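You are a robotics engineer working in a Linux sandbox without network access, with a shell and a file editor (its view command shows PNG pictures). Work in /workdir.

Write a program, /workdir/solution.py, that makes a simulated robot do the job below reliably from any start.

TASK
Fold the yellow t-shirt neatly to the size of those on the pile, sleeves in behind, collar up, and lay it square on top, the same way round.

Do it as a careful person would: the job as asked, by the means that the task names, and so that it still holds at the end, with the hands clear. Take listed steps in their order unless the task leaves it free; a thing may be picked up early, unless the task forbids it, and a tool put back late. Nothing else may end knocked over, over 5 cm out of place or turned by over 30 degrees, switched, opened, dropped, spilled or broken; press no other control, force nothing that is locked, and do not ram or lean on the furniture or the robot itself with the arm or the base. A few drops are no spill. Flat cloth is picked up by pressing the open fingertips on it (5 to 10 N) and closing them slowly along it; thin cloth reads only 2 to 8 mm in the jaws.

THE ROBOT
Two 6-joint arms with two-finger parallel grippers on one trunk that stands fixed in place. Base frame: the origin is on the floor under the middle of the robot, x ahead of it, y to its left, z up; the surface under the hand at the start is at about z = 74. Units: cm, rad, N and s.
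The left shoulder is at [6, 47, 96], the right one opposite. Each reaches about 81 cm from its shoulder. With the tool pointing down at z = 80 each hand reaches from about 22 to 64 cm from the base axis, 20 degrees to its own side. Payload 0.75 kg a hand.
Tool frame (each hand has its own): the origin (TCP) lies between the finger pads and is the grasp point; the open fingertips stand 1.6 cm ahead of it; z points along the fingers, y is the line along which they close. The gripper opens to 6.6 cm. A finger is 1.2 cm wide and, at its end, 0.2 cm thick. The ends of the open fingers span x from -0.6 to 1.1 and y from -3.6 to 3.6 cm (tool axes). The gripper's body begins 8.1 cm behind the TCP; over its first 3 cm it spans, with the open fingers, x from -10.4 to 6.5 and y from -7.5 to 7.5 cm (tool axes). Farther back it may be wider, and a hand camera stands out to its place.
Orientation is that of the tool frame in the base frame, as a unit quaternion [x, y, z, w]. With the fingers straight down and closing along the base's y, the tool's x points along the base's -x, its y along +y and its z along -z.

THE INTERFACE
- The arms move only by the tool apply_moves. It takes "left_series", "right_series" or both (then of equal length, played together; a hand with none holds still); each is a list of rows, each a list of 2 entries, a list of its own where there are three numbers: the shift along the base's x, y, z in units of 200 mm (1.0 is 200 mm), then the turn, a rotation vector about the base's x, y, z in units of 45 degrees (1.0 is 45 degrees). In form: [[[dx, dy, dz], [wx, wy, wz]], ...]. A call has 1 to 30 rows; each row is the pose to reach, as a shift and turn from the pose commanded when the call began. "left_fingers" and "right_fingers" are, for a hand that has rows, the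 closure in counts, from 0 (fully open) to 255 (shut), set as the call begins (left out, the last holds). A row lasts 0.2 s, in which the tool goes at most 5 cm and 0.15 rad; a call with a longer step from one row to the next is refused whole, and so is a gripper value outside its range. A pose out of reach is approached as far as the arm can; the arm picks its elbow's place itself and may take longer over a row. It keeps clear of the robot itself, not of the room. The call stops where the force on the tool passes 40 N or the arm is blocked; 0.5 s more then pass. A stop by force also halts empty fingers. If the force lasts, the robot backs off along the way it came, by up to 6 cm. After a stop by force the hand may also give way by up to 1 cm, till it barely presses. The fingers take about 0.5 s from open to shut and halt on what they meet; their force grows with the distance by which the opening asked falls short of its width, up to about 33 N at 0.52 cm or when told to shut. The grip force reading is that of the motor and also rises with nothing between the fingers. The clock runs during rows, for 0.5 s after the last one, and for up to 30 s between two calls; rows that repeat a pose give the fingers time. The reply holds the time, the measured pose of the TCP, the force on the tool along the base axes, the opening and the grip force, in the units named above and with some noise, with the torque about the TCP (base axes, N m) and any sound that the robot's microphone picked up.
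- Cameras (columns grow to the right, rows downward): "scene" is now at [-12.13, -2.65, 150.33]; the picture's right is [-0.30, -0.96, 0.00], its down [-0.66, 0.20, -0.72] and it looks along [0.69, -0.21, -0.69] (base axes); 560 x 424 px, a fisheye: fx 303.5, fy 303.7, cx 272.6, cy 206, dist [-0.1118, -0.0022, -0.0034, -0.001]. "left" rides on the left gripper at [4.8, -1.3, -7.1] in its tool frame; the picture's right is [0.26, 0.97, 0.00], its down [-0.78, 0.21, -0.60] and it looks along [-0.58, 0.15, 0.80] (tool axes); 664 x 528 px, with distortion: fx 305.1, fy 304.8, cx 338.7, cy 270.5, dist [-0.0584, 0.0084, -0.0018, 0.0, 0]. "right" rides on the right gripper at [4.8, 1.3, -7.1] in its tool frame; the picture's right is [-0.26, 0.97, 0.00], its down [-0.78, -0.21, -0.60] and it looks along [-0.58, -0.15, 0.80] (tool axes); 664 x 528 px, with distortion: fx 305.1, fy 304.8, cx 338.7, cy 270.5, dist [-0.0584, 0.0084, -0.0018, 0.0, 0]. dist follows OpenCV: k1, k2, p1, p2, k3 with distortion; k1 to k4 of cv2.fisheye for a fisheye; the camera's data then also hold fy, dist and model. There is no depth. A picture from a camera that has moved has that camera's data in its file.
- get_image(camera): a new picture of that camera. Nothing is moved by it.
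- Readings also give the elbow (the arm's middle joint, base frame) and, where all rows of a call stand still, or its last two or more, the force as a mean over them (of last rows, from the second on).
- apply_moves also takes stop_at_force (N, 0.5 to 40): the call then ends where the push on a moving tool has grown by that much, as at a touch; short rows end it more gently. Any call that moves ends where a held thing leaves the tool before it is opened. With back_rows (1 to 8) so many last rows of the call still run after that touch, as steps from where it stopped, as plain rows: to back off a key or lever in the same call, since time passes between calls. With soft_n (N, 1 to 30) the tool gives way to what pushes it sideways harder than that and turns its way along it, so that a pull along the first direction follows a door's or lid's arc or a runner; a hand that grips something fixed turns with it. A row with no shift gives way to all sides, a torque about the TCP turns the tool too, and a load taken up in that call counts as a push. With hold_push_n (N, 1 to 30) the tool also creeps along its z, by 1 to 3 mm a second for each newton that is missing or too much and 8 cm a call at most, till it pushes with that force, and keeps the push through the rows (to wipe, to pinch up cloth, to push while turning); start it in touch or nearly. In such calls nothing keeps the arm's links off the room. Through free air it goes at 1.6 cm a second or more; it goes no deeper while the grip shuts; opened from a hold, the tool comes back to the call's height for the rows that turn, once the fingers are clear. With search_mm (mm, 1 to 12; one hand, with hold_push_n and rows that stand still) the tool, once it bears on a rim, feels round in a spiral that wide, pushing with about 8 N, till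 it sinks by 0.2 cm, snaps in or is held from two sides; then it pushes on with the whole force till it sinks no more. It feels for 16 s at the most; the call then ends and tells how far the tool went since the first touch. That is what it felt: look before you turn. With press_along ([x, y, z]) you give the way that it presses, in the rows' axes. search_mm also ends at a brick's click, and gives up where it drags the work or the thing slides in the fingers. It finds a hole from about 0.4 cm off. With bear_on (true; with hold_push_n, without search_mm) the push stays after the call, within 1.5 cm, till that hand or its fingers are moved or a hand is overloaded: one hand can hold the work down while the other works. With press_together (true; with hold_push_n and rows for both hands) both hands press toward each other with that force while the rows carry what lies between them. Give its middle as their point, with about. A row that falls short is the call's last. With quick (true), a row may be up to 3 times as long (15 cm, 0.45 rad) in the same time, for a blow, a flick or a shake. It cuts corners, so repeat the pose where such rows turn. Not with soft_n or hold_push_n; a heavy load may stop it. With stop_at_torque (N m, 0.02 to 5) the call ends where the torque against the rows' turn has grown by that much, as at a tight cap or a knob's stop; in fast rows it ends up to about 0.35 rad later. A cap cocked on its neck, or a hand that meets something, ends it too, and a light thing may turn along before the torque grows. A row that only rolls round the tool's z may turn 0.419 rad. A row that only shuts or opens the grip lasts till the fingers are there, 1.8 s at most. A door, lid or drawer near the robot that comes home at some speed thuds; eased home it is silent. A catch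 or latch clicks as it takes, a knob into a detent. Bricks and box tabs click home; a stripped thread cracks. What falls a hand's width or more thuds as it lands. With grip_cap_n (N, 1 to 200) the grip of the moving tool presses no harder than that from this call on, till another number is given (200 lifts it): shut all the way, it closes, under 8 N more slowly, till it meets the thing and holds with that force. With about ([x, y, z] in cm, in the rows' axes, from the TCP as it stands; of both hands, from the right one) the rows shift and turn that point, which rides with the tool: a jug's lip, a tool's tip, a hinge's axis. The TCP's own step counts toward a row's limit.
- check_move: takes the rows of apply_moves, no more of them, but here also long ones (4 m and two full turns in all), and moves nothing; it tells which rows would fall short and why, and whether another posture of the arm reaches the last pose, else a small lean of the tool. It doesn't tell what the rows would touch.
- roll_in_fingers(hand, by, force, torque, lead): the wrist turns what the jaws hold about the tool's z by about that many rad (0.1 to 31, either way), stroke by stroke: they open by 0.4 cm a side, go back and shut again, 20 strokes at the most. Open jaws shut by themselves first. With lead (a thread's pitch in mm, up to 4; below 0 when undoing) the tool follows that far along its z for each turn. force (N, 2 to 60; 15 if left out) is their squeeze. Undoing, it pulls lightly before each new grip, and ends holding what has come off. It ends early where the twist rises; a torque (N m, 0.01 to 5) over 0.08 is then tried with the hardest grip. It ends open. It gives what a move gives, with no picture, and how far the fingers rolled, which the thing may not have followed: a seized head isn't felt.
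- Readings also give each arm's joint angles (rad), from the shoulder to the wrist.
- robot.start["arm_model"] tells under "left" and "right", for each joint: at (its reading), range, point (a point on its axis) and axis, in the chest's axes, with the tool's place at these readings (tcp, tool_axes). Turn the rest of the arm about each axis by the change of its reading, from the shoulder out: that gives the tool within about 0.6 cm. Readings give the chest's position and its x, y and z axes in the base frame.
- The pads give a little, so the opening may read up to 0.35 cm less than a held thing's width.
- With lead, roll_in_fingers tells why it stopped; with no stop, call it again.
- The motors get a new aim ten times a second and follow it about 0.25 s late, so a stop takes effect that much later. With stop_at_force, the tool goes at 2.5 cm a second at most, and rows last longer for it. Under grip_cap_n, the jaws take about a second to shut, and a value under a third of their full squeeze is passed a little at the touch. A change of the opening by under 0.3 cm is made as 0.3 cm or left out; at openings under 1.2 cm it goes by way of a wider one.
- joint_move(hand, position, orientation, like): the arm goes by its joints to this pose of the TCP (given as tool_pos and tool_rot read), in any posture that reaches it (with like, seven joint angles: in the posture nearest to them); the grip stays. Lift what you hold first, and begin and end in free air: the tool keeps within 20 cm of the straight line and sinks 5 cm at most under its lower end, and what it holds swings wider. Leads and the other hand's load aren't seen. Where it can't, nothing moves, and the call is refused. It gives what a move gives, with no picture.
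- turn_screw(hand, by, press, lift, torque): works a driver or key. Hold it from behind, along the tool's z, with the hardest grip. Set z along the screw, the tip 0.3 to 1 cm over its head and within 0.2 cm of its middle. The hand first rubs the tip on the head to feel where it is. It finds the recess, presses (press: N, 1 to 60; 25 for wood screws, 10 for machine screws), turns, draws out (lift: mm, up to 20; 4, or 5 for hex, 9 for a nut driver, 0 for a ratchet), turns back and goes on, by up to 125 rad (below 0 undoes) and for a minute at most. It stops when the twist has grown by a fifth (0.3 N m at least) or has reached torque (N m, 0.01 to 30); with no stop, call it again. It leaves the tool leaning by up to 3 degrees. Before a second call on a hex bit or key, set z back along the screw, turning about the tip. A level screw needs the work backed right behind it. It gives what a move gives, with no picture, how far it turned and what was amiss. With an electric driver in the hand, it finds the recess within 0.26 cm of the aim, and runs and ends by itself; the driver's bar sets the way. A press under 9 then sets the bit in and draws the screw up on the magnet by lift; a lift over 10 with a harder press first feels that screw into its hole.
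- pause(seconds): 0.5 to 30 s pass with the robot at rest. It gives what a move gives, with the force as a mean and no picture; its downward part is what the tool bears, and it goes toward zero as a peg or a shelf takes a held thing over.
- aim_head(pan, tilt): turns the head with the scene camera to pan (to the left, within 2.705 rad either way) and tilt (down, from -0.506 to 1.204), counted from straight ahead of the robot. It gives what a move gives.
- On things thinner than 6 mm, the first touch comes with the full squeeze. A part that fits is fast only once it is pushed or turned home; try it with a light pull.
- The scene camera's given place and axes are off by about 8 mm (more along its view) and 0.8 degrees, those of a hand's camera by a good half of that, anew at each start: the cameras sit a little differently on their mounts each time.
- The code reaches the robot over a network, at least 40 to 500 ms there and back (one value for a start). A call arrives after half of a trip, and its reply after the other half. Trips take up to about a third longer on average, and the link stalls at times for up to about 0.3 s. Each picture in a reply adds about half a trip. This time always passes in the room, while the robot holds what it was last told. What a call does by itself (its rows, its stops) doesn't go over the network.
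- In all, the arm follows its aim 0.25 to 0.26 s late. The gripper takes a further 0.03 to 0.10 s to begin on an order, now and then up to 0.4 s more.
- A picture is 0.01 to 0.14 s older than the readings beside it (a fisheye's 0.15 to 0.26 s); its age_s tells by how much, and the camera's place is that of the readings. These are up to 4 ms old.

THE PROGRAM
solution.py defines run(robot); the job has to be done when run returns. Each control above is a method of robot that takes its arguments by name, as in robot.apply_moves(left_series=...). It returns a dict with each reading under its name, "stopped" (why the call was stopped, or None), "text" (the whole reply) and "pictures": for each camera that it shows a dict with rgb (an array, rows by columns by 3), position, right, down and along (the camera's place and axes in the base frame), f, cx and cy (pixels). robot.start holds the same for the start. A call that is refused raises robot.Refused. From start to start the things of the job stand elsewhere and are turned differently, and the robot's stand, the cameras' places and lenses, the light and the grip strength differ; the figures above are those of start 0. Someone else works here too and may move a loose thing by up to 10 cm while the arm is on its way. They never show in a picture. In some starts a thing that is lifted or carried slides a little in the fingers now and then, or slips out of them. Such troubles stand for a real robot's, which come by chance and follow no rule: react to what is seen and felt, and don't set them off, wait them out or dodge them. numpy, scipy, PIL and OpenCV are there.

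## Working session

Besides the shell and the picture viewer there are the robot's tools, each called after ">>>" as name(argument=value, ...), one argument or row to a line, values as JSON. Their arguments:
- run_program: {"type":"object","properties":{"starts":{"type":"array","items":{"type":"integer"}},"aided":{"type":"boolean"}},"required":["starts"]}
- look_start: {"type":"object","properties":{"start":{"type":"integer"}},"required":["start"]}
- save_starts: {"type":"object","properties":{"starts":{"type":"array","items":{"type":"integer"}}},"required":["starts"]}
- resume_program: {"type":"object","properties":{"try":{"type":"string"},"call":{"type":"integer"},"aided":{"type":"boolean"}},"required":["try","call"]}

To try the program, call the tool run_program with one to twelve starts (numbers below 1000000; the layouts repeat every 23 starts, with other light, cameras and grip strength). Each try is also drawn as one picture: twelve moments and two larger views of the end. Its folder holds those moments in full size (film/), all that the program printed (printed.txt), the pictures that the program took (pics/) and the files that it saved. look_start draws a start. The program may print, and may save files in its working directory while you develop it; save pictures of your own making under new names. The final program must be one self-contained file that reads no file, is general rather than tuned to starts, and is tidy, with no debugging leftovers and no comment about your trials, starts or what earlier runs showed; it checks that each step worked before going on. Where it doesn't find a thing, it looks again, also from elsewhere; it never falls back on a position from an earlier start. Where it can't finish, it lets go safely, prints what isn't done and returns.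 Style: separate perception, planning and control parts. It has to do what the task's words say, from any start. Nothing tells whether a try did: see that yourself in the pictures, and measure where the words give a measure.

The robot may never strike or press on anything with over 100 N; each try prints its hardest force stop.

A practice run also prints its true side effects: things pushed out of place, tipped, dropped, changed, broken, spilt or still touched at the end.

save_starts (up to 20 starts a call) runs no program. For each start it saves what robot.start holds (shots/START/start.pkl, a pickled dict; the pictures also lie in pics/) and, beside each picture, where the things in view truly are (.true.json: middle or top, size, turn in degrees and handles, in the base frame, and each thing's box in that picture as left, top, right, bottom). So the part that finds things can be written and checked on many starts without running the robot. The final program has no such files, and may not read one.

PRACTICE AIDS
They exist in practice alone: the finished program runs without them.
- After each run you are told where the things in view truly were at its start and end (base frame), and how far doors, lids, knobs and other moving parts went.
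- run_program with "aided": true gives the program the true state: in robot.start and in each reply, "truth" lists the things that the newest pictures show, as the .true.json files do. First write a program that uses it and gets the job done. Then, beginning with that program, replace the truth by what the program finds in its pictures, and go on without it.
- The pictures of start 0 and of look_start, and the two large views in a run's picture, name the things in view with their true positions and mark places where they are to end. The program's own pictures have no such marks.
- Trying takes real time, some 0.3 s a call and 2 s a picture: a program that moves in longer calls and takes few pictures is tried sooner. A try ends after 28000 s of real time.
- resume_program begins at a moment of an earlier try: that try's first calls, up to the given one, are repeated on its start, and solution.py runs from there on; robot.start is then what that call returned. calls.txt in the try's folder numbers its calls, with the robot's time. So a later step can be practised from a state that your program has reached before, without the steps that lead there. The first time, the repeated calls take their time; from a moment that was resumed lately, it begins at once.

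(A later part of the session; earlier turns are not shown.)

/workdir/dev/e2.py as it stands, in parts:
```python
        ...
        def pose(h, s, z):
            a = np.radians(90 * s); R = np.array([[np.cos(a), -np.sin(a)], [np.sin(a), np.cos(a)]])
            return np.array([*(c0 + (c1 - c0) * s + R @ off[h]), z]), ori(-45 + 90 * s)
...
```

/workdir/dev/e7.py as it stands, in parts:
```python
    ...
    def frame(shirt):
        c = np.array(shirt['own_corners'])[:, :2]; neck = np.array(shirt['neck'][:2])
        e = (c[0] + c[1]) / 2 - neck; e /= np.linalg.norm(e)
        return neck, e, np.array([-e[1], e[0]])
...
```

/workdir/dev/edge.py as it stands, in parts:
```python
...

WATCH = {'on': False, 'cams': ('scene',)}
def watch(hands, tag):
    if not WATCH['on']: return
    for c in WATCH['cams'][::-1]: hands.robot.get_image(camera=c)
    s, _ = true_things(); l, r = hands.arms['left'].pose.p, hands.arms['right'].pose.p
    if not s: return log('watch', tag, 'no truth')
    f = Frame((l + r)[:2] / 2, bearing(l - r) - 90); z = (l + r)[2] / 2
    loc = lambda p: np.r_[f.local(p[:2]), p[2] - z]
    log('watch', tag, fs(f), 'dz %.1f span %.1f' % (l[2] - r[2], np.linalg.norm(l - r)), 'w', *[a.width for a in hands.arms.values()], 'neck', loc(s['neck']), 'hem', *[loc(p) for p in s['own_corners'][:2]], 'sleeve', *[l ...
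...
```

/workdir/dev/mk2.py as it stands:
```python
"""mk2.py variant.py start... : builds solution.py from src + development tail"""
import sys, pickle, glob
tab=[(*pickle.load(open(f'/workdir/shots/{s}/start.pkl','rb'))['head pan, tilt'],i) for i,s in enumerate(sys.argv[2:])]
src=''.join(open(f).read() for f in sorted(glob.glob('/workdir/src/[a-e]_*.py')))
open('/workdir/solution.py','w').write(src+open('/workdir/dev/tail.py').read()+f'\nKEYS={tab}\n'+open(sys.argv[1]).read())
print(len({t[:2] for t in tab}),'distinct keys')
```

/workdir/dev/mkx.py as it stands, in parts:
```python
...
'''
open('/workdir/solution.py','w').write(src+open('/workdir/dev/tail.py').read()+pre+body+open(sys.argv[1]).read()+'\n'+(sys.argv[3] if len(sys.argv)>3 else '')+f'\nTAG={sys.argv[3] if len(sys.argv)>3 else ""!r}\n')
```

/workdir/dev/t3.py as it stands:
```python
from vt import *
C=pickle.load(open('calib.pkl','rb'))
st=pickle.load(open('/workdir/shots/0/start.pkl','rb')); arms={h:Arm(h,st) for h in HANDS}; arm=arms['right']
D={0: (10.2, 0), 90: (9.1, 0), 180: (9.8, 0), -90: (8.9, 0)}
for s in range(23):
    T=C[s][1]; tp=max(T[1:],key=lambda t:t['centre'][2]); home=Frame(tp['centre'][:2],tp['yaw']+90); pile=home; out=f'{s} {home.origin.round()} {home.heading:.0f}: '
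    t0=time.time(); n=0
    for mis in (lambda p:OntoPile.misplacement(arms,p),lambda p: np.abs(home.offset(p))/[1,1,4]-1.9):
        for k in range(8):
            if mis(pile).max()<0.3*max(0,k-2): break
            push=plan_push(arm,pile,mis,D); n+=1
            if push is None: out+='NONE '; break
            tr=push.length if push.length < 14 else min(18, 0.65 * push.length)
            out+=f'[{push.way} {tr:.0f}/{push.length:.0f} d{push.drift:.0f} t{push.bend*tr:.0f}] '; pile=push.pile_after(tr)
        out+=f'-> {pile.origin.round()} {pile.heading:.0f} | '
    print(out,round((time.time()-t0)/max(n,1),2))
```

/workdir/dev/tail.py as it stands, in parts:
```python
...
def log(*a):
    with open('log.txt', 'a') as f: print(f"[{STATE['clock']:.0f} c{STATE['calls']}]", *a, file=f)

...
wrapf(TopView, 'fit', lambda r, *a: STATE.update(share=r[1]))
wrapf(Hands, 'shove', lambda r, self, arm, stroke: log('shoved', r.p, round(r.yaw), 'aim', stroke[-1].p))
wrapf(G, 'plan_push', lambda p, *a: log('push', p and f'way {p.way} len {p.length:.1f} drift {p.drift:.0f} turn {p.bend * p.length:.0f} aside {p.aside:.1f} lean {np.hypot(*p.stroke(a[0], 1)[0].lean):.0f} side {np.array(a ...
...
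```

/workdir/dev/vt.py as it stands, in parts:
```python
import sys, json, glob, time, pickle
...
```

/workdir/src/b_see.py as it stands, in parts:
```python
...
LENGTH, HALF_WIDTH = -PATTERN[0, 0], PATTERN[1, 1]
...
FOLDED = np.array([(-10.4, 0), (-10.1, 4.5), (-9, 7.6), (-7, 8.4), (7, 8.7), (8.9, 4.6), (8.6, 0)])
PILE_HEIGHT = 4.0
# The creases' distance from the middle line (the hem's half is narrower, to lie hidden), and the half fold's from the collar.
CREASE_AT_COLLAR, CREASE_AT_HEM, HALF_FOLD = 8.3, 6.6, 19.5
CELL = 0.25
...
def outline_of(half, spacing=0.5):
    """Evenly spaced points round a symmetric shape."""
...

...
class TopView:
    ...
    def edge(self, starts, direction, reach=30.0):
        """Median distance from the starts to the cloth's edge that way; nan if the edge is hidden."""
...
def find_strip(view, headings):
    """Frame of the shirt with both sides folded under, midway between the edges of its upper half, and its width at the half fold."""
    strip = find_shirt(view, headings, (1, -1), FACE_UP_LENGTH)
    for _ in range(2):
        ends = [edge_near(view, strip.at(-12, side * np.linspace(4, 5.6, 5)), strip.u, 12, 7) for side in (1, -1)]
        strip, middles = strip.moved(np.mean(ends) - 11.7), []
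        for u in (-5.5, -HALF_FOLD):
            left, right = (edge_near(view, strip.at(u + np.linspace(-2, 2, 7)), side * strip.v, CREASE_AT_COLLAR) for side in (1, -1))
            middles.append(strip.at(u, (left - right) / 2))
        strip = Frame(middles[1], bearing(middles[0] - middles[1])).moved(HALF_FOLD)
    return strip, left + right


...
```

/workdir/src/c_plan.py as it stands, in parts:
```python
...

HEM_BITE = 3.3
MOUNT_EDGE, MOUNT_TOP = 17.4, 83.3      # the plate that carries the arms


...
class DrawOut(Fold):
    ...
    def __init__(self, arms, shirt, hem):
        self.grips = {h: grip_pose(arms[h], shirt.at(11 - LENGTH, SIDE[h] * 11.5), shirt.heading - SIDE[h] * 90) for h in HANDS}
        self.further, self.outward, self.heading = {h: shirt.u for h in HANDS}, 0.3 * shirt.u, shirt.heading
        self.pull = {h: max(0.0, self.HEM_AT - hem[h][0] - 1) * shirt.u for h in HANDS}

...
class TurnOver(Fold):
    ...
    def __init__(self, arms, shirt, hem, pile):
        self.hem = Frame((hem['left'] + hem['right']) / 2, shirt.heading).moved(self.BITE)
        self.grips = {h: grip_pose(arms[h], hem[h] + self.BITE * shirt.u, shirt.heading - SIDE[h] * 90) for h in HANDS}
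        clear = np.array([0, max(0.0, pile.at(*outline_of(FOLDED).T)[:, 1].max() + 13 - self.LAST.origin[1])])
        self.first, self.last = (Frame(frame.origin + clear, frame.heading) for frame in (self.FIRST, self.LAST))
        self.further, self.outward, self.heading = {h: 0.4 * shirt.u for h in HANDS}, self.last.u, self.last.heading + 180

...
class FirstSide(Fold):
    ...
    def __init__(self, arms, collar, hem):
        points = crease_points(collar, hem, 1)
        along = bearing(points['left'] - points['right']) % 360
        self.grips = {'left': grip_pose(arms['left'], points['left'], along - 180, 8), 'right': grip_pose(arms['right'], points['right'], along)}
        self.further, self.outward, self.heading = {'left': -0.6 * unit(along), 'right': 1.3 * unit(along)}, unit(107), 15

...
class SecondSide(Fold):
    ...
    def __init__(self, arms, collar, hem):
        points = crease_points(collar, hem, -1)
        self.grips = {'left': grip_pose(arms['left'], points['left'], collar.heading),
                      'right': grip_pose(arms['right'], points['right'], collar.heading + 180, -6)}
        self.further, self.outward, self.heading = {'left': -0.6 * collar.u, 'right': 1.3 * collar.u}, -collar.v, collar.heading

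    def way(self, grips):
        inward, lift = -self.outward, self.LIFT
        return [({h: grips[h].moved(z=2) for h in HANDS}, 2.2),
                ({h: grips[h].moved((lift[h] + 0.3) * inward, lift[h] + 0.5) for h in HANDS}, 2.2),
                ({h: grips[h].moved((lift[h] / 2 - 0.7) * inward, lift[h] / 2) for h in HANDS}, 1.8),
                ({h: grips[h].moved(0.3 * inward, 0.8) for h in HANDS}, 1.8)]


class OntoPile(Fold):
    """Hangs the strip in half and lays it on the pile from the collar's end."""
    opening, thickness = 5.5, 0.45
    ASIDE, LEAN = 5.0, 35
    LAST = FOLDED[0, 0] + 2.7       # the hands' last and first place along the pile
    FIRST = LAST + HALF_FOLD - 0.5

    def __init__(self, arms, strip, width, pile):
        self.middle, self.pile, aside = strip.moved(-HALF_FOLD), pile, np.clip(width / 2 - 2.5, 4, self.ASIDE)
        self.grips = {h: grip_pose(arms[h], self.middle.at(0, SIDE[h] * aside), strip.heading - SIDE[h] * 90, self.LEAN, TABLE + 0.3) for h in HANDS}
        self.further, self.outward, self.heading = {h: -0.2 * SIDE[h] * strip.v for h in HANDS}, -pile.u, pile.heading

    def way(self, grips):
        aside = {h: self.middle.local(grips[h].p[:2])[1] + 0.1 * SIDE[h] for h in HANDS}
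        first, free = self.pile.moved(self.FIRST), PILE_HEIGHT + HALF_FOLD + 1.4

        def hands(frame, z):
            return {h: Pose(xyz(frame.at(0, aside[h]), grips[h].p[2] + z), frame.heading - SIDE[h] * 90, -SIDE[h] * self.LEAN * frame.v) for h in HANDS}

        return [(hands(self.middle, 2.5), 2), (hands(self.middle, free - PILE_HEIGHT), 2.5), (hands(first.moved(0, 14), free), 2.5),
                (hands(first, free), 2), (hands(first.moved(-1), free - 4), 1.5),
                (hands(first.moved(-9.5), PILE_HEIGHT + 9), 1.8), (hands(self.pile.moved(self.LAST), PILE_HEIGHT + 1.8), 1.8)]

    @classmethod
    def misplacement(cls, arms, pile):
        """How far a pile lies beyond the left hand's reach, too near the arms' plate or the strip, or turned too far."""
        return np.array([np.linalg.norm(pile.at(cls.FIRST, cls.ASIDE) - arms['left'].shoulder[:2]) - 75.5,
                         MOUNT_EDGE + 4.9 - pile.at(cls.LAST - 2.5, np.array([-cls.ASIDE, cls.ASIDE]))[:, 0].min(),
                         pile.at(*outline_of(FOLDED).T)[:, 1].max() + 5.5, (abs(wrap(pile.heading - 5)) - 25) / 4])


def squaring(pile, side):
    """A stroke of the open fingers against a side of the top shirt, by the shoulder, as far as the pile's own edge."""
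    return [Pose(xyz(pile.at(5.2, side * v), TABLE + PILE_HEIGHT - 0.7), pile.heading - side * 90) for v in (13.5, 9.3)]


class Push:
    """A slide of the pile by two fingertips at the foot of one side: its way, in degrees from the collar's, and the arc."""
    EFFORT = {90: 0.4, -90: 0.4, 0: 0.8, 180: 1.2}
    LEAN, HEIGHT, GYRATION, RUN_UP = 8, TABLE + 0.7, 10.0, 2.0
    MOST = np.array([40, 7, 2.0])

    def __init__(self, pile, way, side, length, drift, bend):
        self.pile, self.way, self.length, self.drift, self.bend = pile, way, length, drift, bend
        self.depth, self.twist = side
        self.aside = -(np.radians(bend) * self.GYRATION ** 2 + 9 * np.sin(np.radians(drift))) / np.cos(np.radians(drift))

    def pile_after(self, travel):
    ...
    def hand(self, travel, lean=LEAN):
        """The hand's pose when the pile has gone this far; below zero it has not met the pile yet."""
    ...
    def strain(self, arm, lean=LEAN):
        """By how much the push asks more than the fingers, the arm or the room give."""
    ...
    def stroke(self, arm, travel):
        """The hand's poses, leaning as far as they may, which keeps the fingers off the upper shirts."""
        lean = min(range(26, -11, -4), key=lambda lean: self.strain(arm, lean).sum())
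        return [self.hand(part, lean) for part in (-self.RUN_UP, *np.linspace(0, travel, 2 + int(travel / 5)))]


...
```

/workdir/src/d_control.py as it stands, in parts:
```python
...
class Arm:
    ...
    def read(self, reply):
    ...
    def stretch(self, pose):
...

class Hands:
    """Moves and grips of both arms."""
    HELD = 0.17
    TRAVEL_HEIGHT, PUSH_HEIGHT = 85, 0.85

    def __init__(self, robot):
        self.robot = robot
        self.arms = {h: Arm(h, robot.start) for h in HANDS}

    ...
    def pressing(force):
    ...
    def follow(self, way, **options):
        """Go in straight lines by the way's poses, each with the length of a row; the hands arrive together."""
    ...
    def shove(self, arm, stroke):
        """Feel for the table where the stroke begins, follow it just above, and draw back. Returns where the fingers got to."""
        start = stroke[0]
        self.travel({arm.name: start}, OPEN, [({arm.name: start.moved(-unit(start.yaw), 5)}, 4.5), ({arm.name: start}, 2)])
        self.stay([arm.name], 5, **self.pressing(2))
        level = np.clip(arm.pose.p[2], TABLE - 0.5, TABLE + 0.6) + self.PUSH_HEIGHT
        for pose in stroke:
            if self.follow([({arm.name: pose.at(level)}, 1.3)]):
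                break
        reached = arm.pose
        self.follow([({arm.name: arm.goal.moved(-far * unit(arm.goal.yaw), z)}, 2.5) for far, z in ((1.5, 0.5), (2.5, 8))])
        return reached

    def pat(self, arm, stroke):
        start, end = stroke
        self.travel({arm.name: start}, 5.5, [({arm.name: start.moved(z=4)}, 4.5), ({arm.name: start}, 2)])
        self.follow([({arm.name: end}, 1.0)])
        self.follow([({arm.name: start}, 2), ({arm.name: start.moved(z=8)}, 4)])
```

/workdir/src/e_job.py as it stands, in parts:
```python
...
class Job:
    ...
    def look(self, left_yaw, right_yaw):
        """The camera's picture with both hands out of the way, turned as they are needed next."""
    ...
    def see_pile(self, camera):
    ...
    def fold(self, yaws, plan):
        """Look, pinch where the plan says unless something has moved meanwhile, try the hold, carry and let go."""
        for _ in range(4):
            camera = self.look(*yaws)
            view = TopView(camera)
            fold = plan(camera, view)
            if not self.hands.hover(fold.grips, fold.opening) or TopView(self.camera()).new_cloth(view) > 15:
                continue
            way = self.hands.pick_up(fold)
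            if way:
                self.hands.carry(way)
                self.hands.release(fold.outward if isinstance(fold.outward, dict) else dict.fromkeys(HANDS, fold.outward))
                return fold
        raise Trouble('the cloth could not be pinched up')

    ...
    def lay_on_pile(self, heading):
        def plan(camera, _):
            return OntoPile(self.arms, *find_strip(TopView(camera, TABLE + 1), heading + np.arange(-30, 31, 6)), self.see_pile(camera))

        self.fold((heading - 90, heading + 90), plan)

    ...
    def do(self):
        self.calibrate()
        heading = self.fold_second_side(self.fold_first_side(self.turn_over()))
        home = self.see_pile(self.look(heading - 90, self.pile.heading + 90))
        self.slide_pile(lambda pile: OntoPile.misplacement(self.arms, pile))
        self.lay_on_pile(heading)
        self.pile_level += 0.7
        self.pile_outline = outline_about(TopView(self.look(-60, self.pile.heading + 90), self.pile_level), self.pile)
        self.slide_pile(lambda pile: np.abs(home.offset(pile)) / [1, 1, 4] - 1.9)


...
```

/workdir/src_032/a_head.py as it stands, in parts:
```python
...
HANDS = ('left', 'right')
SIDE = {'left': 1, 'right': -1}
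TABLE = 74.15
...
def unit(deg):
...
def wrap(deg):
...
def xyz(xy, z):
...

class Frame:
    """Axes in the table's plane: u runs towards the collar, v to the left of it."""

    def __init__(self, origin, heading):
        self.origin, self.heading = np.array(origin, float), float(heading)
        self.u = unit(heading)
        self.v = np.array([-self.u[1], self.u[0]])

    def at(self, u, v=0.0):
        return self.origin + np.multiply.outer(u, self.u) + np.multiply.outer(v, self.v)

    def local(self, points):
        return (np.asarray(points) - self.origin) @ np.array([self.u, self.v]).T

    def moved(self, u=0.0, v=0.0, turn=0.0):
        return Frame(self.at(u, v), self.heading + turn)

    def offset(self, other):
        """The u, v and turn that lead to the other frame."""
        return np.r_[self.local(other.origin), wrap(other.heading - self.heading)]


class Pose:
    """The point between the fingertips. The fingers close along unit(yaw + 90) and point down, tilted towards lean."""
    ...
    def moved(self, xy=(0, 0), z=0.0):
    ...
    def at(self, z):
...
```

View /workdir/m.png

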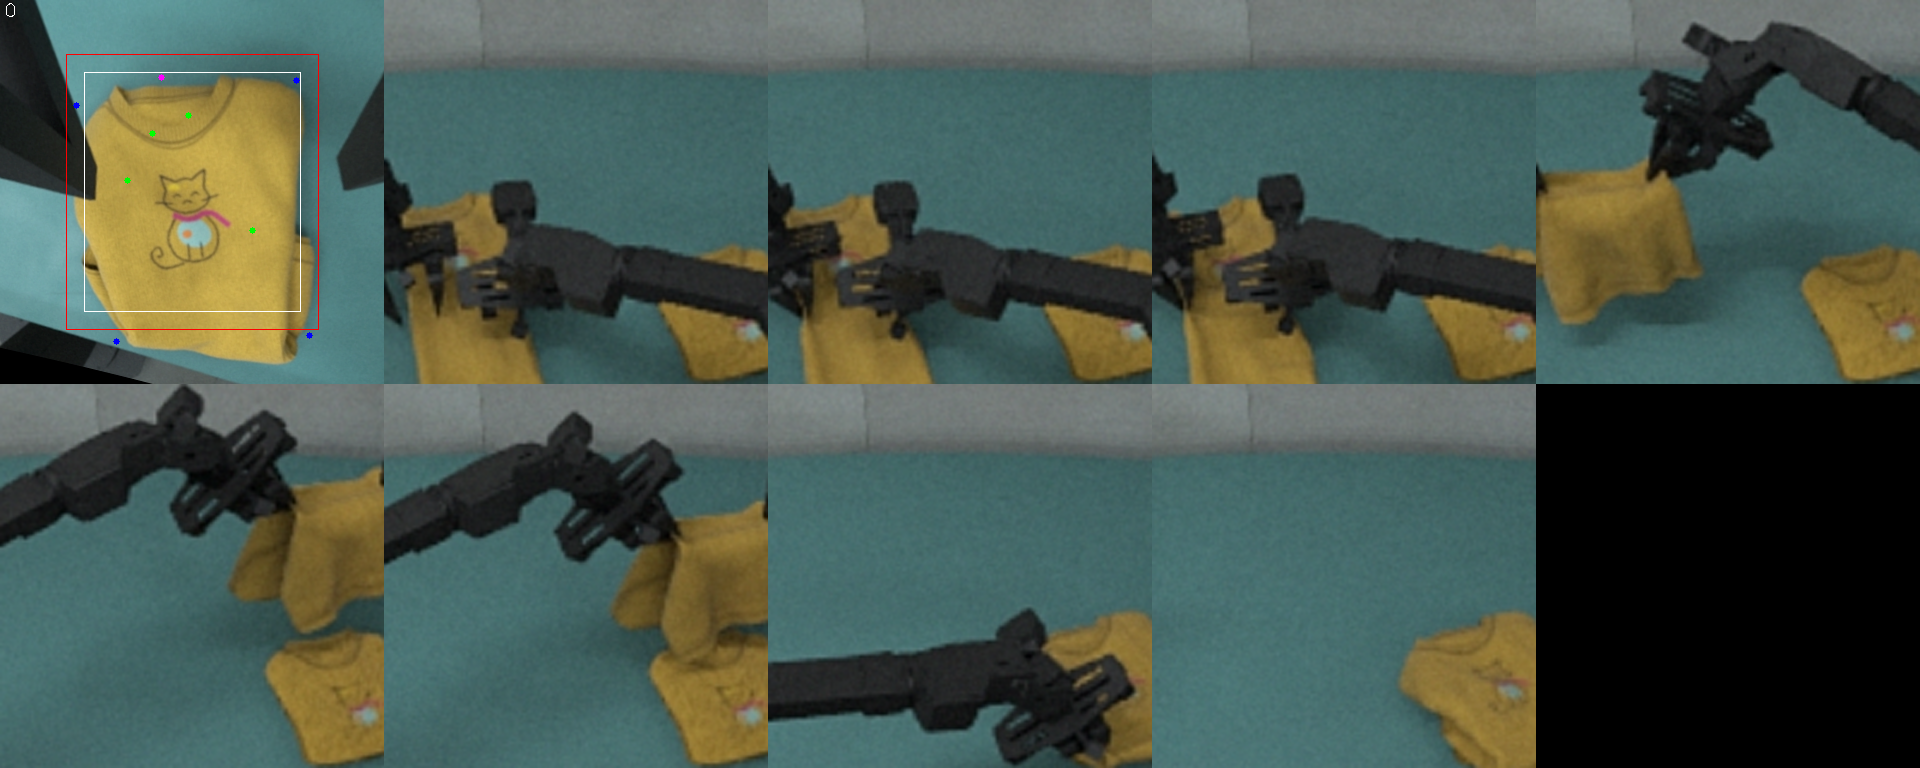

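```bash
cd /workdir/runs; grep -h -B1 -A2 "STOP" 032_start{15,17,20,21,9}/log.txt 028_*/log.txt | sed 's/the force on the tool passed its limit at 40 N (the readings are from after the stop); the commanded pose is now the me l .* | r/F40 r/' | cut -c1-170 | head -120; echo; cat 032_*/log.txt | grep shoved | awk '{print $6}' | tr -d ']' | sort | tr '\n' ' '; echo; cat 028_*/log.txt | grep shoved | sed 's/\[ /[/' | awk '{print $6}' | tr -d ']' | sort | tr '\n' ' '; diff ../src_028/d_control.py ../src/d_control.py | grep -A14 -B3 -i shove
```

```text
[142 c85] push way 90 len 21.4 drift 0 turn 11 aside -1.0 lean 26 side [9.1 0. ]
[150 c90] STOP stopped in row 4 (right hand): F40 r [ 33.7 -44.9  75.9] e[0. 0. 0.] y72 l26 w6.58
[152 c91] shoved [ 33.7 -44.9  75.9] 72 aim [ 37.2 -32.4  74.9]
[154 c93] pile (35.0,-35.4,-17) true [ 0.3 -0.2  0.3] true [ 0.6 -1.3 -3.7]
[154 c93] push way 90 len 19.9 drift 1 turn 10 aside -1.0 lean 26 side [ 9.4 -0.9]
[163 c99] STOP stopped in row 3 (right hand): F40 r [ 35.8 -40.   75.9] e[0. 0. 0.] y74 l26 w6.58
[164 c100] shoved [ 35.8 -40.   75.9] 74 aim [ 37.2 -32.3  74.9]
[166 c102] pile (36.5,-29.9,-15) true [ 0.2 -0.1  0.3] true [ 0.7 -1.3 -3.7]
--
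[121 c70] push way 90 len 14.1 drift -2 turn -9 aside 1.4 lean 26 side [9.1 0. ]
[129 c75] STOP stopped in row 4 (right hand): F40 r [ 30.2 -37.8  75.9] e[0. 0. 0.] y83 l26 w6.59
[130 c76] shoved [ 30.2 -37.8  75.9] 83 aim [ 30.1 -30.   74.9]
[132 c78] pile (31.9,-28.9,-6) true [0.3 0.1 0.1] true [ 0.7 -0.7 -2.9]
[132 c78] push way 90 len 12.7 drift -2 turn -6 aside 1.2 lean 26 side [ 9.  -0.6]
[140 c83] STOP stopped in row 4 (right hand): F40 r [ 30.8 -36.3  76. ] e[0. 0. 0.] y82 l26 w6.59
[142 c84] shoved [ 30.8 -36.3  76. ] 82 aim [ 31.4 -25.   74.9]
[144 c86] pile (32.3,-27.5,-7) true [0.3 0.1 0.1] true [ 0.7 -0.7 -2.9]
[144 c86] push way 90 len 11.4 drift -2 turn -4 aside 0.9 lean 26 side [ 8.2 -0.6]
[151 c91] STOP stopped in row 3 (right hand): F40 r [ 31.6 -34.3  76. ] e[0. 0. 0.] y82 l26 w6.59
[153 c92] shoved [ 31.6 -34.3  76. ] 82 aim [ 32.  -24.2  74.9]
[155 c94] pile (32.9,-25.2,-6) true [0.3 0.1 0.3] true [ 0.7 -0.7 -2.7]
[155 c94] push way 90 len 9.5 drift -1 turn -0 aside 0.3 lean 26 side [ 9.2 -2.1]
[164 c100] STOP stopped in row 3 (right hand): F40 r [ 33.3 -29.1  76. ] e[0. 0. 0.] y81 l27 w6.59
[165 c101] shoved [ 33.3 -29.1  76. ] 81 aim [ 32.8 -24.9  74.9]
[167 c103] pile (33.9,-19.8,-6) true [0.3 0.2 0.2] true [ 0.7 -0.8 -1.8]
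--
[109 c60] push way 90 len 29.5 drift 0 turn 16 aside -1.0 lean 26 side [9.1 0. ]
[120 c67] STOP stopped in row 3 (right hand): F40 r [ 49.2 -45.9  76.1] e[0. 0. 0.] y94 l26 w6.56
[121 c68] shoved [ 49.2 -45.9  76.1] 94 aim [ 48.2 -38.1  74.9]
[123 c70] pile (47.5,-37.0,5) true [-0.3 -0.  -0.2] true [ 0.4 -2.4 -7.2]
--
[106 c60] push way 90 len 10.1 drift 0 turn 1 aside -0.2 lean 26 side [9.1 0. ]
[115 c66] STOP stopped in row 3 (right hand): F40 r [ 35.7 -30.1  76. ] e[0. 0. 0.] y81 l27 w6.6
[116 c67] shoved [ 35.7 -30.1  76. ] 81 aim [ 35.7 -26.   74.9]
[118 c69] pile (35.9,-20.6,-5) true [ 0.1 -0.3 -0.1] true [ 0.6 -1.3 -2.1]
--
[156 c81] push way 180 len 40.0 drift -3 turn -80 aside 4.0 lean 26 side [9.8 0. ]
[175 c90] STOP stopped in row 2 (right hand): F40 r [ 44.7 -40.2  76.4] e[0. 0. 0.] y94 l26 w6.56
[176 c91] shoved [ 44.7 -40.2  76.4] 94 aim [ 42.6 -34.8  74.9]
[179 c93] pile (47.5,-29.8,268) true [-0.2  1.2  2.7] true [5.  1.4 7.7]
--
[224 c116] push way -90 len 35.3 drift -7 turn -70 aside 4.6 lean 26 side [8.9 0. ]
[244 c125] STOP stopped in row 5 (right hand): the force on the tool passed its limit at 42 N (the readings are from after the stop); the commanded pose is now the me l [
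[246 c126] shoved [ 43.6 -51.1  76.4] 63 aim [ 44.2 -48.9  74.9]
[248 c128] pile (51.7,-45.1,135) true [-1.6 -0.1 -0.1] true [-5.   7.7 39.9]
--
[297 c151] push way 0 len 40.0 drift 3 turn -75 aside 2.8 lean 14 side [11.   3.9]
[303 c153] STOP stopped in row 2 (right hand): the force on the tool passed its limit at 45 N (the readings are from after the stop); the commanded pose is now the me l [
[307 c156] STOP stopped in row 5 (right hand): F40 r [ 27.6 -65.6  76.3] e[0. 0. 0.] y100 l12 w6.56
[309 c157] shoved [ 27.6 -65.6  76.3] 100 aim [ 22.9 -47.1  74.9]
[312 c159] pile (29.3,-52.8,96) true [-0.9 -0.2 -2.2] true [-6.2  0.5 50.8]
--
[324 c166] picked OntoPile True 0.48 0.52
[334 c168] STOP left hand : row 28 (row 28: joint 2, 6 at its end (1 is at the shoulder); short by 0.9 cm and 0.052 rad) l [ 14.9 -34.3  97.5] e[0. 0. 0.] y-7 l87 w0.48 |
[334 c168] Traceback th>.Trouble: the shirt could not be carried on (left hand out of reach, approached as far as the arm can: row 28 (row 28: joint 2, 6 at its end (1 is

--
[142 c67] push way 90 len 9.2 drift -6 turn -6 aside 2.0 lean 26 side [ 9.2 -4.5]
[152 c73] STOP stopped in row 3 (right hand): F40 r [ 33.1 -31.8  75.8] e[0. 0. 0.] y83 l26 w6.58
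[154 c74] shoved [ 33.1 -31.8  75.8] 83 aim [ 32.7 -29.1  74.9]
[156 c76] pile (34.5,-22.7,-0) true [ 0.2 -0.1 -0.7] true [ 0.8 -0.8 -2.7]
--
[20 c13] pile (35.0,-27.0,-9) true [ 0.5 -0.3 -0.6] true [ 0.9 -1.  -3.6]
[25 c14] STOP right hand : row 14 (row 14: the arm would meet the robot's body; short by 0.7 cm and 0.0 rad) l [25.7 17.6 74.1] e[0. 0. 0.] y-91 l1 w2.98 | r [25.5 -8.9 7
[30 c17] pinch l [26.1 17.2 74. ] e[0. 0. 0.] y-90 l0 w0.22 | r [26.3 -8.7 74.1] e[0. 0. 0.] y90 l1 w0.31
[43 c20] laid l [63.4  8.  74.7] e[-0.4  0.1 -1.3] y-135 l30 w0.19 | r [ 44.5 -11.1  75.5] e[-0.7 -0.3 -0.5] y45 l1 w0.28
--
[44 c20] laid l [66.5  6.5 74.9] e[-0.2  0.2 -1.1] y-137 l41 w0.24 | r [ 47.2 -12.2  75.5] e[-0.5 -0.2 -0.4] y44 l1 w0.3
[47 c22] STOP left hand : row 2 (row 2: joint 2 at its end (1 is at the shoulder); short by 0.9 cm and 0.052 rad) l [68.1  5.1 76.4] e[0. 0. 0.] y-135 l50 w2.84 | r [ 49.
[52 c24] shirt (33.0,22.1,135) neck err [0.4 0.3] top 77.1 hem [-35.9  13.6 -37.5 -12.6]
[52 c24] collar (32.8,22.4,134) neck err [0.1 0.3]
--
[121 c51] push way 90 len 9.9 drift 0 turn 4 aside -0.8 lean 26 side [9.7 0. ]
[132 c57] STOP stopped in row 3 (right hand): F40 r [ 36.5 -32.5  75.9] e[0. 0. 0.] y82 l26 w6.5
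[134 c58] shoved [ 36.5 -32.5  75.9] 82 aim [ 36.2 -30.4  74.9]
[136 c60] pile (36.6,-22.8,-8) true [-0.2 -0.3  0.2] true [ 0.4 -1.  -2.8]
--
[18 c13] pile (38.6,-30.2,329) true [0.9 0.  0.7] true [ 0.9 -0.8 -1.3]
[22 c14] STOP right hand : row 14 (row 14: the arm would meet the robot's body; short by 0.5 cm and 0.0 rad) l [25.8 17.4 74.2] e[0. 0. 0.] y-91 l1 w3.0 | r [25.5 -9.  74
[26 c17] pinch l [26.4 17.3 74.1] e[0. 0. 0.] y-90 l0 w0.24 | r [25.9 -8.7 74.1] e[0. 0. 0.] y90 l0 w0.24
[39 c20] laid l [63.5  7.8 74.6] e[-0.3  0.  -1.4] y-136 l29 w0.2 | r [ 44.9 -10.8  75.8] e[-0.3  0.  -0.2] y45 l1 w0.2
--
[64 c33] pinch l [26.2 14.8 74.2] e[-0.  0. -0.] y-40 l9 w0.36 | r [49.1 -3.2 74.4] e[0. 0. 0.] y161 l28 w0.32
[78 c36] STOP right hand : row 29 (row 29: joint 2 at its end (1 is at the shoulder); short by 0.9 cm and 0.035 rad) l [56.1 23.3 74.6] e[0. 0. 0.] y-163 l3 w0.36 | r [28
[78 c36] laid l [56.1 23.3 74.6] e[0. 0. 0.] y-163 l3 w0.36 | r [28.4 13.9 76.4] e[0. 0. 0.] y16 l16 w0.28
[89 c41] shirt (61.8,18.1,13) neck err [-0.6  0.2] top 76.8 hem [-37.9   4.  -38.4 -15.1]
--
[112 c51] push way 90 len 13.4 drift 12 turn 30 aside -5.8 lean 26 side [9.7 0. ]
[122 c56] STOP stopped in row 4 (right hand): F40 r [ 39.4 -38.9  75.4] e[0. 0. 0.] y64 l26 w6.6
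[124 c57] shoved [ 39.4 -38.9  75.4] 64 aim [ 42.5 -32.   74.9]
[126 c59] pile (39.7,-28.1,334) true [ 0.8 -0.1  0.7] true [ 1.1 -1.  -1.3]
--
[93 c47] corner [-37.  -14.4]
[98 c48] STOP right hand : row 18 (row 18: the arm would meet the robot's body; short by 0.6 cm and 0.0 rad) l [57.9  9.5 74.3] e[0. 0. 0.] y8 l32 w5.03 | r [29.1  6.6 74
[102 c51] pinch l [59.   8.7 74.3] e[0. 0. 0.] y9 l32 w0.37 | r [29.5  7.7 74.2] e[0. 0. 0.] y189 l10 w0.35
[108 c53] laid l [58.3  9.3 75.6] e[-0.1 -0.1  0.7] y8 l32 w0.36 | r [29.5  7.6 75.1] e[ 0.1 -0.   0.1] y188 l10 w0.35

-10.3 -12.3 -16.7 -17.4 -17.5 -18. -18.6 -20.5 -21.6 -24.7 -25.1 -25.5 -26.3 -26.3 -27. -27.6 -27.8 -28. -29.1 -29.2 -29.4 -29.6 -30.1 -30.3 -30.8 -31. -31.4 -31.6 -31.9 -32.1 -32.7 -33.1 -33.8 -34.3 -35.2 -35.8 -36.3 -36.3 -36.5 -37.1 -37.4 -37.8 -39.2 -39.6 -40. -40.2 -41.8 -42.1 -44.9 -45.9 -51.1 -53.2 -53.5 -60.1 -65.6 74.8 
74.7 74.9 75. 75. 75. 75. 75.1 75.1 75.1 75.2 75.2 75.2 75.2 75.2 75.3 75.3 75.4 75.4 75.4 75.4 75.5 75.5 75.5 75.5 75.5 75.6 75.6 75.6 75.6 75.6 75.7 75.7 75.7 75.7 75.7 75.7 75.7 75.7 75.7 75.7 75.7 75.7 75.8 75.8 75.8 75.8 75.8 75.8 75.8 75.8 75.8 75.8 75.8 75.9 75.9 75.9 75.9 76. 76. 76. 76. 76.1 76.1 76.1 76.1 76.1 76.1 76.1 76.3 76.3 76.3 76.4 76.4 76.4 76.6 77.5 
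```

```bash
cd /workdir; python - <<'E'
p='src/b_see.py'; s=open(p).read()
s=s.replace("8.3, 6.6, 19.5","8.3, 6.6, 17.3")
s=s.replace("for u in (-5.5, -HALF_FOLD):","for u in (-5, -HALF_FOLD):")
open(p,'w').write(s)
p='src/c_plan.py'; s=open(p).read()
a=s.index('class OntoPile'); b=s.index('class Push:')
s=s[:a]+'''class OntoPile(Fold):
    """Hangs the strip in half from its two edges and lays it on the pile from the collar's end."""
    opening, thickness = 4.6, 0.25
    BITE, TILT, LEAN, TAUT = 1.6, 9, 35, 0.3
    FIRST, LAST, ASIDE = 11.5, -6.2, 6      # the hands' first and last place along the pile, and across it
    PITCH = 0

    def __init__(self, arms, strip, width, pile):
        self.middle, self.pile, self.grips = strip.moved(-HALF_FOLD), pile, {}
        for h, least in (('left', -15), ('right', 20)):
            point = xyz(self.middle.at(0, SIDE[h] * (width / 2 - self.BITE)), TABLE + 0.3)
            poses = [Pose(point, strip.heading, pitch * strip.u - SIDE[h] * (self.TILT + max(0, pitch - 30) / 2) * strip.v) for pitch in range(least, 51, 2)]
            self.grips[h] = next((pose for pose in poses if arms[h].stretch(pose) < 58.2), poses[-1])
        self.further, self.heading = {h: -0.3 * SIDE[h] * strip.v for h in HANDS}, pile.heading
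        self.outward = {h: SIDE[h] * pile.v for h in HANDS}

    def way(self, grips):
        aside = {h: self.middle.local(grips[h].p[:2])[1] + self.TAUT * SIDE[h] for h in HANDS}
        pile, hang = self.pile, LENGTH - HALF_FOLD - 0.5

        def hands(frame, z, pitch=self.PITCH):
            return {h: Pose(xyz(frame.at(0, aside[h]), grips[h].p[2] + z), frame.heading, pitch * frame.u - SIDE[h] * self.LEAN * frame.v) for h in HANDS}

        return [({h: grips[h].moved(z=2.5) for h in HANDS}, 2), (hands(self.middle, hang), 2.5), (hands(pile.moved(self.FIRST, 14), PILE_HEIGHT + hang), 2.5),
                (hands(pile.moved(self.FIRST), PILE_HEIGHT + hang), 2), (hands(pile.moved(self.FIRST - 0.5), PILE_HEIGHT + hang - 3), 1.5),
                (hands(pile.moved(1), PILE_HEIGHT + 10), 1.8), (hands(pile.moved(self.LAST), PILE_HEIGHT + 2.2, 0), 1.8)]

    @classmethod
    def misplacement(cls, arms, pile):
        """How far a pile lies beyond the left hand's reach, too near the arms' plate or the strip, or turned too far."""
        return np.array([np.linalg.norm(pile.at(cls.FIRST, cls.ASIDE) - arms['left'].shoulder[:2]) - 75.5,
                         MOUNT_EDGE + 3.5 - pile.at(cls.LAST, np.array([-1, 1]) * (cls.ASIDE + 2.5))[:, 0].min(),
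                         pile.at(*outline_of(FOLDED).T)[:, 1].max() + 5.5, (abs(wrap(pile.heading - 5)) - 25) / 4])


'''+s[b:]
s=s.replace("self.further, self.outward, self.heading = {h: shirt.u for h in HANDS}, 0.3 * shirt.u, shirt.heading","self.further, self.outward, self.heading = both(shirt.u), both(0.3 * shirt.u), shirt.heading")
s=s.replace("{h: 0.4 * shirt.u for h in HANDS}, self.last.u, self.last.heading + 180","both(0.4 * shirt.u), both(self.last.u), self.last.heading + 180")
s=s.replace("'right': 1.3 * unit(along)}, unit(107), 15","'right': 0.7 * unit(along)}, both(unit(107)), 15")
s=s.replace("'right': 1.3 * collar.u}, -collar.v, collar.heading","'right': 0.7 * collar.u}, both(-collar.v), collar.heading")
s=s.replace("inward, lift = -self.outward, self.LIFT","inward, lift = -self.outward['left'], self.LIFT")
s=s.replace("LEAN, HEIGHT, GYRATION, RUN_UP = 8,","LEAN, HEIGHT, GYRATION, RUN_UP = 0,")
s=s.replace('''        """The hand's poses, leaning as far as they may, which keeps the fingers off the upper shirts."""
        lean = min(range(26, -11, -4), key=lambda lean: self.strain(arm, lean).sum())
        return [self.hand(part, lean) for part''','''        return [self.hand(part, PUSH_LEAN) for part''')
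s=s.replace("HEM_BITE = 3.3\n","HEM_BITE = 3.3\nPUSH_LEAN = 0\n")
open(p,'w').write(s)
p='src/a_head.py'; s=open(p).read()
s=s.replace('''class Frame:''','''def both(value):
    return dict.fromkeys(HANDS, value)


class Frame:''')
open(p,'w').write(s)
p='src/e_job.py'; s=open(p).read()
s=s.replace("fold.outward if isinstance(fold.outward, dict) else dict.fromkeys(HANDS, fold.outward)","fold.outward")
s=s.replace("self.fold((heading - 90, heading + 90), plan)","self.fold((heading, heading), plan)")
s=s.replace("home = self.see_pile(self.look(heading - 90, self.pile.heading + 90))","home = self.see_pile(self.look(heading, self.pile.heading + 90))")
s=s.replace("self.look(-60, self.pile.heading + 90)","self.look(heading, self.pile.heading - 90)")
open(p,'w').write(s)
p='src/d_control.py'; s=open(p).read()
a=s.index('    def pat(')
s=s[:a].rstrip()+'\n'
s=s.replace('''        for pose in stroke:
            if self.follow([({arm.name: pose.at(level)}, 1.3)]):
                break
''','''        for k, pose in enumerate(stroke):
            if self.PUSH_HEIGHT == 0:
                if k and self.follow([({arm.name: pose.at(arm.goal.p[2])}, 1.3)], **self.pressing(1.5)):
                    break
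            elif self.follow([({arm.name: pose.at(level)}, 1.3)]):
                break
            TRACE.append((round(level, 1), round(arm.pose.p[2], 1), arm.reply[arm.name + '_ft_force']))
''')
s=s.replace("class Hands:","TRACE = []\n\n\nclass Hands:")
open(p,'w').write(s)
p='dev/tail.py'; s=open(p).read()
s=s.replace("log('shoved', r.p, round(r.yaw), 'aim', stroke[-1].p))","(log('shoved', r.p, round(r.yaw), 'aim', stroke[-1].p, *[f'{a}>{b} {np.array(f).round()}' for a, b, f in TRACE]), TRACE.clear()))")
open(p,'w').write(s)
E
python - <<'E'
s=open('/workdir/dev/edge.py').read()
open('/workdir/dev/watch.py','w').write(s[s.index("WATCH = {"):])
E
cat > dev/w10.py <<'E'
USE_TRUTH = True
def variant(v):
    OntoPile.PITCH, OntoPile.FIRST = ((0, 11.5), (25, 9.5))[v % 2]
    OntoPile.BITE, OntoPile.opening = ((1.6, 4.6), (1.2, 4.0))[v // 2 % 2]
    Hands.PUSH_HEIGHT = (0.5, 0, 0.5)[v % 3]
    return dict(V=v, PUSH_LEAN=(0, -4, 7)[v % 3], CREASE_AT_COLLAR=(8.3, 8.0)[v // 6], CREASE_AT_HEM=(6.6, 7.2)[v // 6])
#---
E
cat dev/watch.py >> dev/w10.py; cat dev/dry.py; ls shots
```

```text
"""dry run of all motions on an ideal robot; reports stretch, roll, joint limits, hand distances, time"""
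import os; exec(open("vt.py").read())
C=pickle.load(open('calib.pkl','rb'))
class Fake:
    def __init__(s,st):
        s.start=st; s.r={k:v for k,v in st.items() if k!='pictures'}; s.r['stopped']=None; s.arms={h:Arm(h,st) for h in HANDS}; s.t=0; s.worst={}
        s.lim={h:np.array(st['arm_model'][h]['range'])[s.arms[h].joints] for h in HANDS}
    def apply_moves(s,**k):
        n=0
        for h in HANDS:
            rows=k.get(h+'_series')
            if h+'_fingers' in k: s.r[h+'_gripper_width']=0.6 if k[h+'_fingers']==255 else 5
            if not rows: continue
            assert len(rows)<=30; n=len(rows)
            p0=np.array(s.r[h+'_tool_pos']); r0=Rot.from_quat(s.r[h+'_tool_rot']); a=s.arms[h]; pp,pr=p0,r0
            for d,w in rows:
                p=p0+20*np.array(d); r=Rot.from_rotvec(np.array(w)*np.pi/4)*r0
                assert np.linalg.norm(p-pp)<=5 and (r*pr.inv()).magnitude()<=.15; pp,pr=p,r
                pose=Pose.of_tool(p,r); a.angles=a.inverse(pose,a.angles)
                m=np.degrees(np.minimum(a.angles-s.lim[h][:,0],s.lim[h][:,1]-a.angles))
                for key,val in ((h[0]+'joint',(round(m.min()),int(m.argmin()))),(h[0]+'mount',(round(mount_clearance(pose),1),)),(h[0]+'reach',(round(60-a.stretch(pose),1),)),(h[0]+'lean',(-round(np.hypot(*pose.lean)),)),(h[0]+'q5',(round(abs(np.degrees(a.angles[4]))),))):
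                    s.worst[key]=min(s.worst.get(key,(99,)),val)
            s.r[h+'_tool_pos']=p; s.r[h+'_tool_rot']=r.as_quat(); q=np.zeros(7); q[a.joints]=a.angles; s.r[h+'_joint angles']=q
        s.t+=0.2*n+0.7; return s.r
    def rep(s,tag):
        print(f'  {tag} t={s.t:.0f} cpu={time.process_time()-s.c:.1f}',' '.join(f'{k}:{",".join(map(str,v))}' for k,v in s.worst.items())); s.worst={}; s.c=time.process_time()
Arm.FRICTION_LAG=np.zeros(6)
exec(open(sys.argv[1]).read().split('#---')[0]); globals().update(variant(int(sys.argv[2])))
for s in map(int,sys.argv[3:]):
    f=Fake(pickle.load(open(f'/workdir/shots/{s}/start.pkl','rb'))); H=Hands(f); f.c=time.process_time(); print(s)
    T=C[s][1]; tp=max(T[1:],key=lambda t:t['centre'][2]); home=Frame(tp['centre'][:2],tp['yaw']+90)
    c=np.array(T[0]['own_corners'])[:,:2]; sh=Frame((c[0]+c[1])/2,bearing(c[1]-c[0])-90).moved(LENGTH)
    for p in tour_for_calibration(): H.follow([(p,4.5)],opening=0)
    f.rep('calib')
    def fold(tag,yaws,F):
        H.travel(parked(dict(zip(HANDS,yaws))),5); H.hover(F.grips,5); print('    grips',[(x.p[:2].round(1),round(x.yaw),x.lean.round()) for x in F.grips.values()]); H.carry(H.pick_up(F)); H.release(F.outward); f.rep(tag); return F
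    hem=lambda: {h:sh.at(-LENGTH,SIDE[h]*13) for h in HANDS}
    if hem()['left'][0]<24: fold('draw',(-90,90),DrawOut(H.arms,sh,hem())); sh=sh.moved(24.6-hem()['left'][0])
    e=fold('flip',(-90,90),TurnOver(H.arms,sh,hem(),home)).last.moved(-35.5,0,180)
    fold('A',(-45,135),FirstSide(H.arms,e,e.moved(-38.3,14.3)))
    P=Frame(*eval(os.environ.get('P','(38,-18),-5')))
    s2=Frame((61.3,18.4),14)
    fold('B',(15,165),SecondSide(H.arms,s2,s2.moved(-38.3,-15)))
    fold('half',(-80,100),OntoPile(H.arms,Frame((63,15.5),11),15,P)); [H.pat(H.arms['right'],squaring(P,k)) for k in (-1,1)]; f.rep('pat')
0
1
10
107
11
113
12
121
13
130
136
14
144
15
153
16
167
17
176
18
19
190
199
2
20
21
213
22
222
23
236
24
245
259
268
29
3
38
4
44
5
52
6
61
67
7
75
8
84
9
90
98
```

```bash
cd /workdir/dev; sed -i "s/fold('half',(-80,100),OntoPile(H.arms,Frame((63,15.5),11),15,P)); .*/fold('half',(11,11),OntoPile(H.arms,Frame((62.5,17),12),14.5,P))/" dry.py; for P in '(38,-18),-5' '(29,-20),0' '(36,-24),25' '(33,-20),-20'; do for v in 0 1; do P=$P python dry.py w10.py $v 7 | tail -2; done; done; python t3.py
```

```text
    grips [(array([44.4, 18.9]), 12, array([-13., -12.])), (array([46.8,  7.9]), 12, array([29., 16.]))]
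  half t=141 cpu=0.3 ljoint:11,1 lmount:9.0 lreach:1.2 llean:-58 lq5:37 rjoint:6,1 rmount:6.7 rreach:1.2 rlean:-42 rq5:32
    grips [(array([44.4, 18.9]), 12, array([-13., -12.])), (array([46.8,  7.9]), 12, array([29., 16.]))]
  half t=140 cpu=0.3 ljoint:11,1 lmount:9.0 lreach:1.2 llean:-52 lq5:21 rjoint:6,1 rmount:6.7 rreach:1.9 rlean:-43 rq5:16
    grips [(array([44.4, 18.9]), 12, array([-13., -12.])), (array([46.8,  7.9]), 12, array([29., 16.]))]
  half t=140 cpu=0.3 ljoint:11,1 lmount:2.4 lreach:1.2 llean:-46 lq5:27 rjoint:6,1 rmount:2.4 rreach:1.2 rlean:-42 rq5:32
    grips [(array([44.4, 18.9]), 12, array([-13., -12.])), (array([46.8,  7.9]), 12, array([29., 16.]))]
  half t=140 cpu=0.3 ljoint:11,1 lmount:2.4 lreach:1.2 llean:-43 lq5:21 rjoint:6,1 rmount:2.4 rreach:1.9 rlean:-43 rq5:17
    grips [(array([44.4, 18.9]), 12, array([-13., -12.])), (array([46.8,  7.9]), 12, array([29., 16.]))]
  half t=140 cpu=0.3 ljoint:8,1 lmount:1.1 lreach:1.2 llean:-48 lq5:34 rjoint:6,1 rmount:10.1 rreach:1.2 rlean:-42 rq5:42
    grips [(array([44.4, 18.9]), 12, array([-13., -12.])), (array([46.8,  7.9]), 12, array([29., 16.]))]
  half t=140 cpu=0.3 ljoint:8,1 lmount:1.1 lreach:1.2 llean:-51 lq5:21 rjoint:6,1 rmount:10.1 rreach:1.9 rlean:-43 rq5:41
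    grips [(array([44.4, 18.9]), 12, array([-13., -12.])), (array([46.8,  7.9]), 12, array([29., 16.]))]
  half t=141 cpu=0.3 ljoint:11,1 lmount:7.6 lreach:1.2 llean:-66 lq5:27 rjoint:6,1 rmount:0.9 rreach:1.2 rlean:-42 rq5:18
    grips [(array([44.4, 18.9]), 12, array([-13., -12.])), (array([46.8,  7.9]), 12, array([29., 16.]))]
  half t=140 cpu=0.3 ljoint:11,1 lmount:7.6 lreach:1.2 llean:-59 lq5:21 rjoint:-19,5 rmount:0.9 rreach:1.9 rlean:-43 rq5:2
0 [ 45. -45.] 0: [90 17/26 d0 t7] [90 10/10 d0 t1] -> [ 43. -18.] 8 | [-90 18/28 d-0 t-3] [-90 8/8 d-0 t-2] -> [ 45. -44.] 3 |  0.02
1 [ 34. -39.] -2: [90 12/18 d0 t0] [90 6/6 d0 t0] -> [ 34. -21.] -2 | [-90 12/18 d-0 t-0] [-90 5/5 d0 t0] -> [ 34. -38.] -2 |  0.01
2 [ 44. -27.] 18: [90 6/6 d0 t0] -> [ 42. -21.] 18 | [-90 5/5 d0 t0] -> [ 44. -26.] 18 |  0.02
3 [ 41. -42.] 18: [90 11/17 d0 t0] [90 6/6 d0 t0] -> [ 36. -25.] 18 | [-90 11/16 d0 t-0] [-90 6/6 d-0 t-0] -> [ 41. -41.] 18 |  0.02
4 [ 36. -42.] -5: [90 14/21 d0 t4] [90 8/8 d0 t0] -> [ 37. -20.] -1 | [-90 15/22 d-0 t-1] [-90 6/6 d-0 t-0] -> [ 36. -41.] -2 |  0.02
5 [ 39. -26.] 30: [90 10/10 d0 t-5] -> [ 35. -18.] 25 | [-90 9/9 d0 t2] -> [ 39. -26.] 27 |  0.02
6 [ 37. -29.] -5: [90 11/11 d0 t-0] -> [ 38. -18.] -5 | [-90 11/11 d0 t0] -> [ 37. -29.] -5 |  0.02
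7 [ 29. -31.] 0: [90 6/6 d0 t0] -> [ 29. -25.] 0 | [-90 5/5 d0 t0] -> [ 29. -30.] 0 |  0.02
8 [ 50. -26.] 7: [90 9/9 d1 t13] -> [ 48. -17.] 20 | [-90 9/9 d0 t-10] -> [ 50. -26.] 10 |  0.02
9 [ 39. -31.] -30: [90 10/16 d1 t20] [90 6/6 d2 t10] -> [ 43. -15.] -0 | [-90 11/17 d0 t-17] [-90 6/6 d0 t-9] -> [ 39. -31.] -27 |  0.02
10 [ 35. -27.] 9: [90 3/3 d0 t0] -> [ 34. -24.] 9 | [-90 2/2 d-0 t-0] -> [ 35. -26.] 9 |  0.02
11 [ 31. -26.] 12: -> [ 31. -26.] 12 | -> [ 31. -26.] 12 |  0.0
12 [ 35. -46.] 0: [90 16/25 d0 t0] [90 9/9 d0 t0] -> [ 35. -21.] 0 | [-90 16/24 d0 t0] [-90 10/10 d0 t0] -> [ 35. -47.] 0 |  0.01
13 [ 39. -28.] -10: [90 12/12 d0 t5] -> [ 41. -16.] -5 | [-90 11/11 d-0 t-2] -> [ 40. -27.] -7 |  0.01
14 [ 38. -39.] -10: [90 14/22 d0 t5] [90 9/9 d-0 t0] -> [ 40. -16.] -5 | [-90 14/22 d0 t-2] [-90 8/8 d-0 t-1] -> [ 38. -38.] -7 |  0.02
15 [ 35. -37.] -19: [90 14/22 d0 t7] [90 8/8 d0 t4] -> [ 40. -16.] -8 | [-90 14/21 d-0 t-6] [-90 8/8 d0 t-3] -> [ 35. -37.] -16 |  0.02
16 [ 38. -37.] -4: [90 11/18 d0 t3] [90 7/7 d0 t0] -> [ 38. -19.] -1 | [-90 11/18 d0 t0] [-90 6/6 d-0 t-0] -> [ 38. -36.] -1 |  0.02
17 [ 32. -30.] -6: [90 9/9 d0 t0] -> [ 33. -21.] -6 | [-90 9/9 d0 t0] -> [ 32. -30.] -6 |  0.02
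18 [ 42. -42.] 14: [90 12/19 d0 t0] [90 7/7 d0 t0] -> [ 38. -23.] 14 | [-90 12/18 d0 t0] [-90 6/6 d-0 t0] -> [ 42. -41.] 14 |  0.02
19 [ 36. -45.] -6: [90 15/23 d0 t6] [90 9/9 d0 t0] -> [ 36. -21.] 0 | [-90 15/24 d-0 t-2] [-90 8/8 d-0 t-1] -> [ 36. -44.] -3 |  0.02
20 [ 47. -48.] -2: [90 18/29 d0 t11] [90 13/13 d-0 t-0] -> [ 44. -17.] 9 | [-90 18/30 d-0 t-5] [-90 12/12 d-0 t-3] -> [ 46. -47.] 1 |  0.02
21 [ 35. -27.] -10: [90 10/10 d0 t1] -> [ 37. -17.] -9 | [-90 9/9 d0 t0] -> [ 36. -27.] -9 |  0.01
22 [ 49. -48.] 12: [90 18/30 d0 t0] [90 12/12 d-0 t0] -> [ 43. -19.] 12 | [-90 18/29 d-0 t-0] [-90 11/11 d-0 t-0] -> [ 49. -47.] 12 |  0.02
```

```bash
cd /workdir; python dev/mk2.py dev/w10.py 4 7 8 9 11 15 16 17 18 20 21 22; python -m py_compile solution.py
```

```text
12 distinct keys
```

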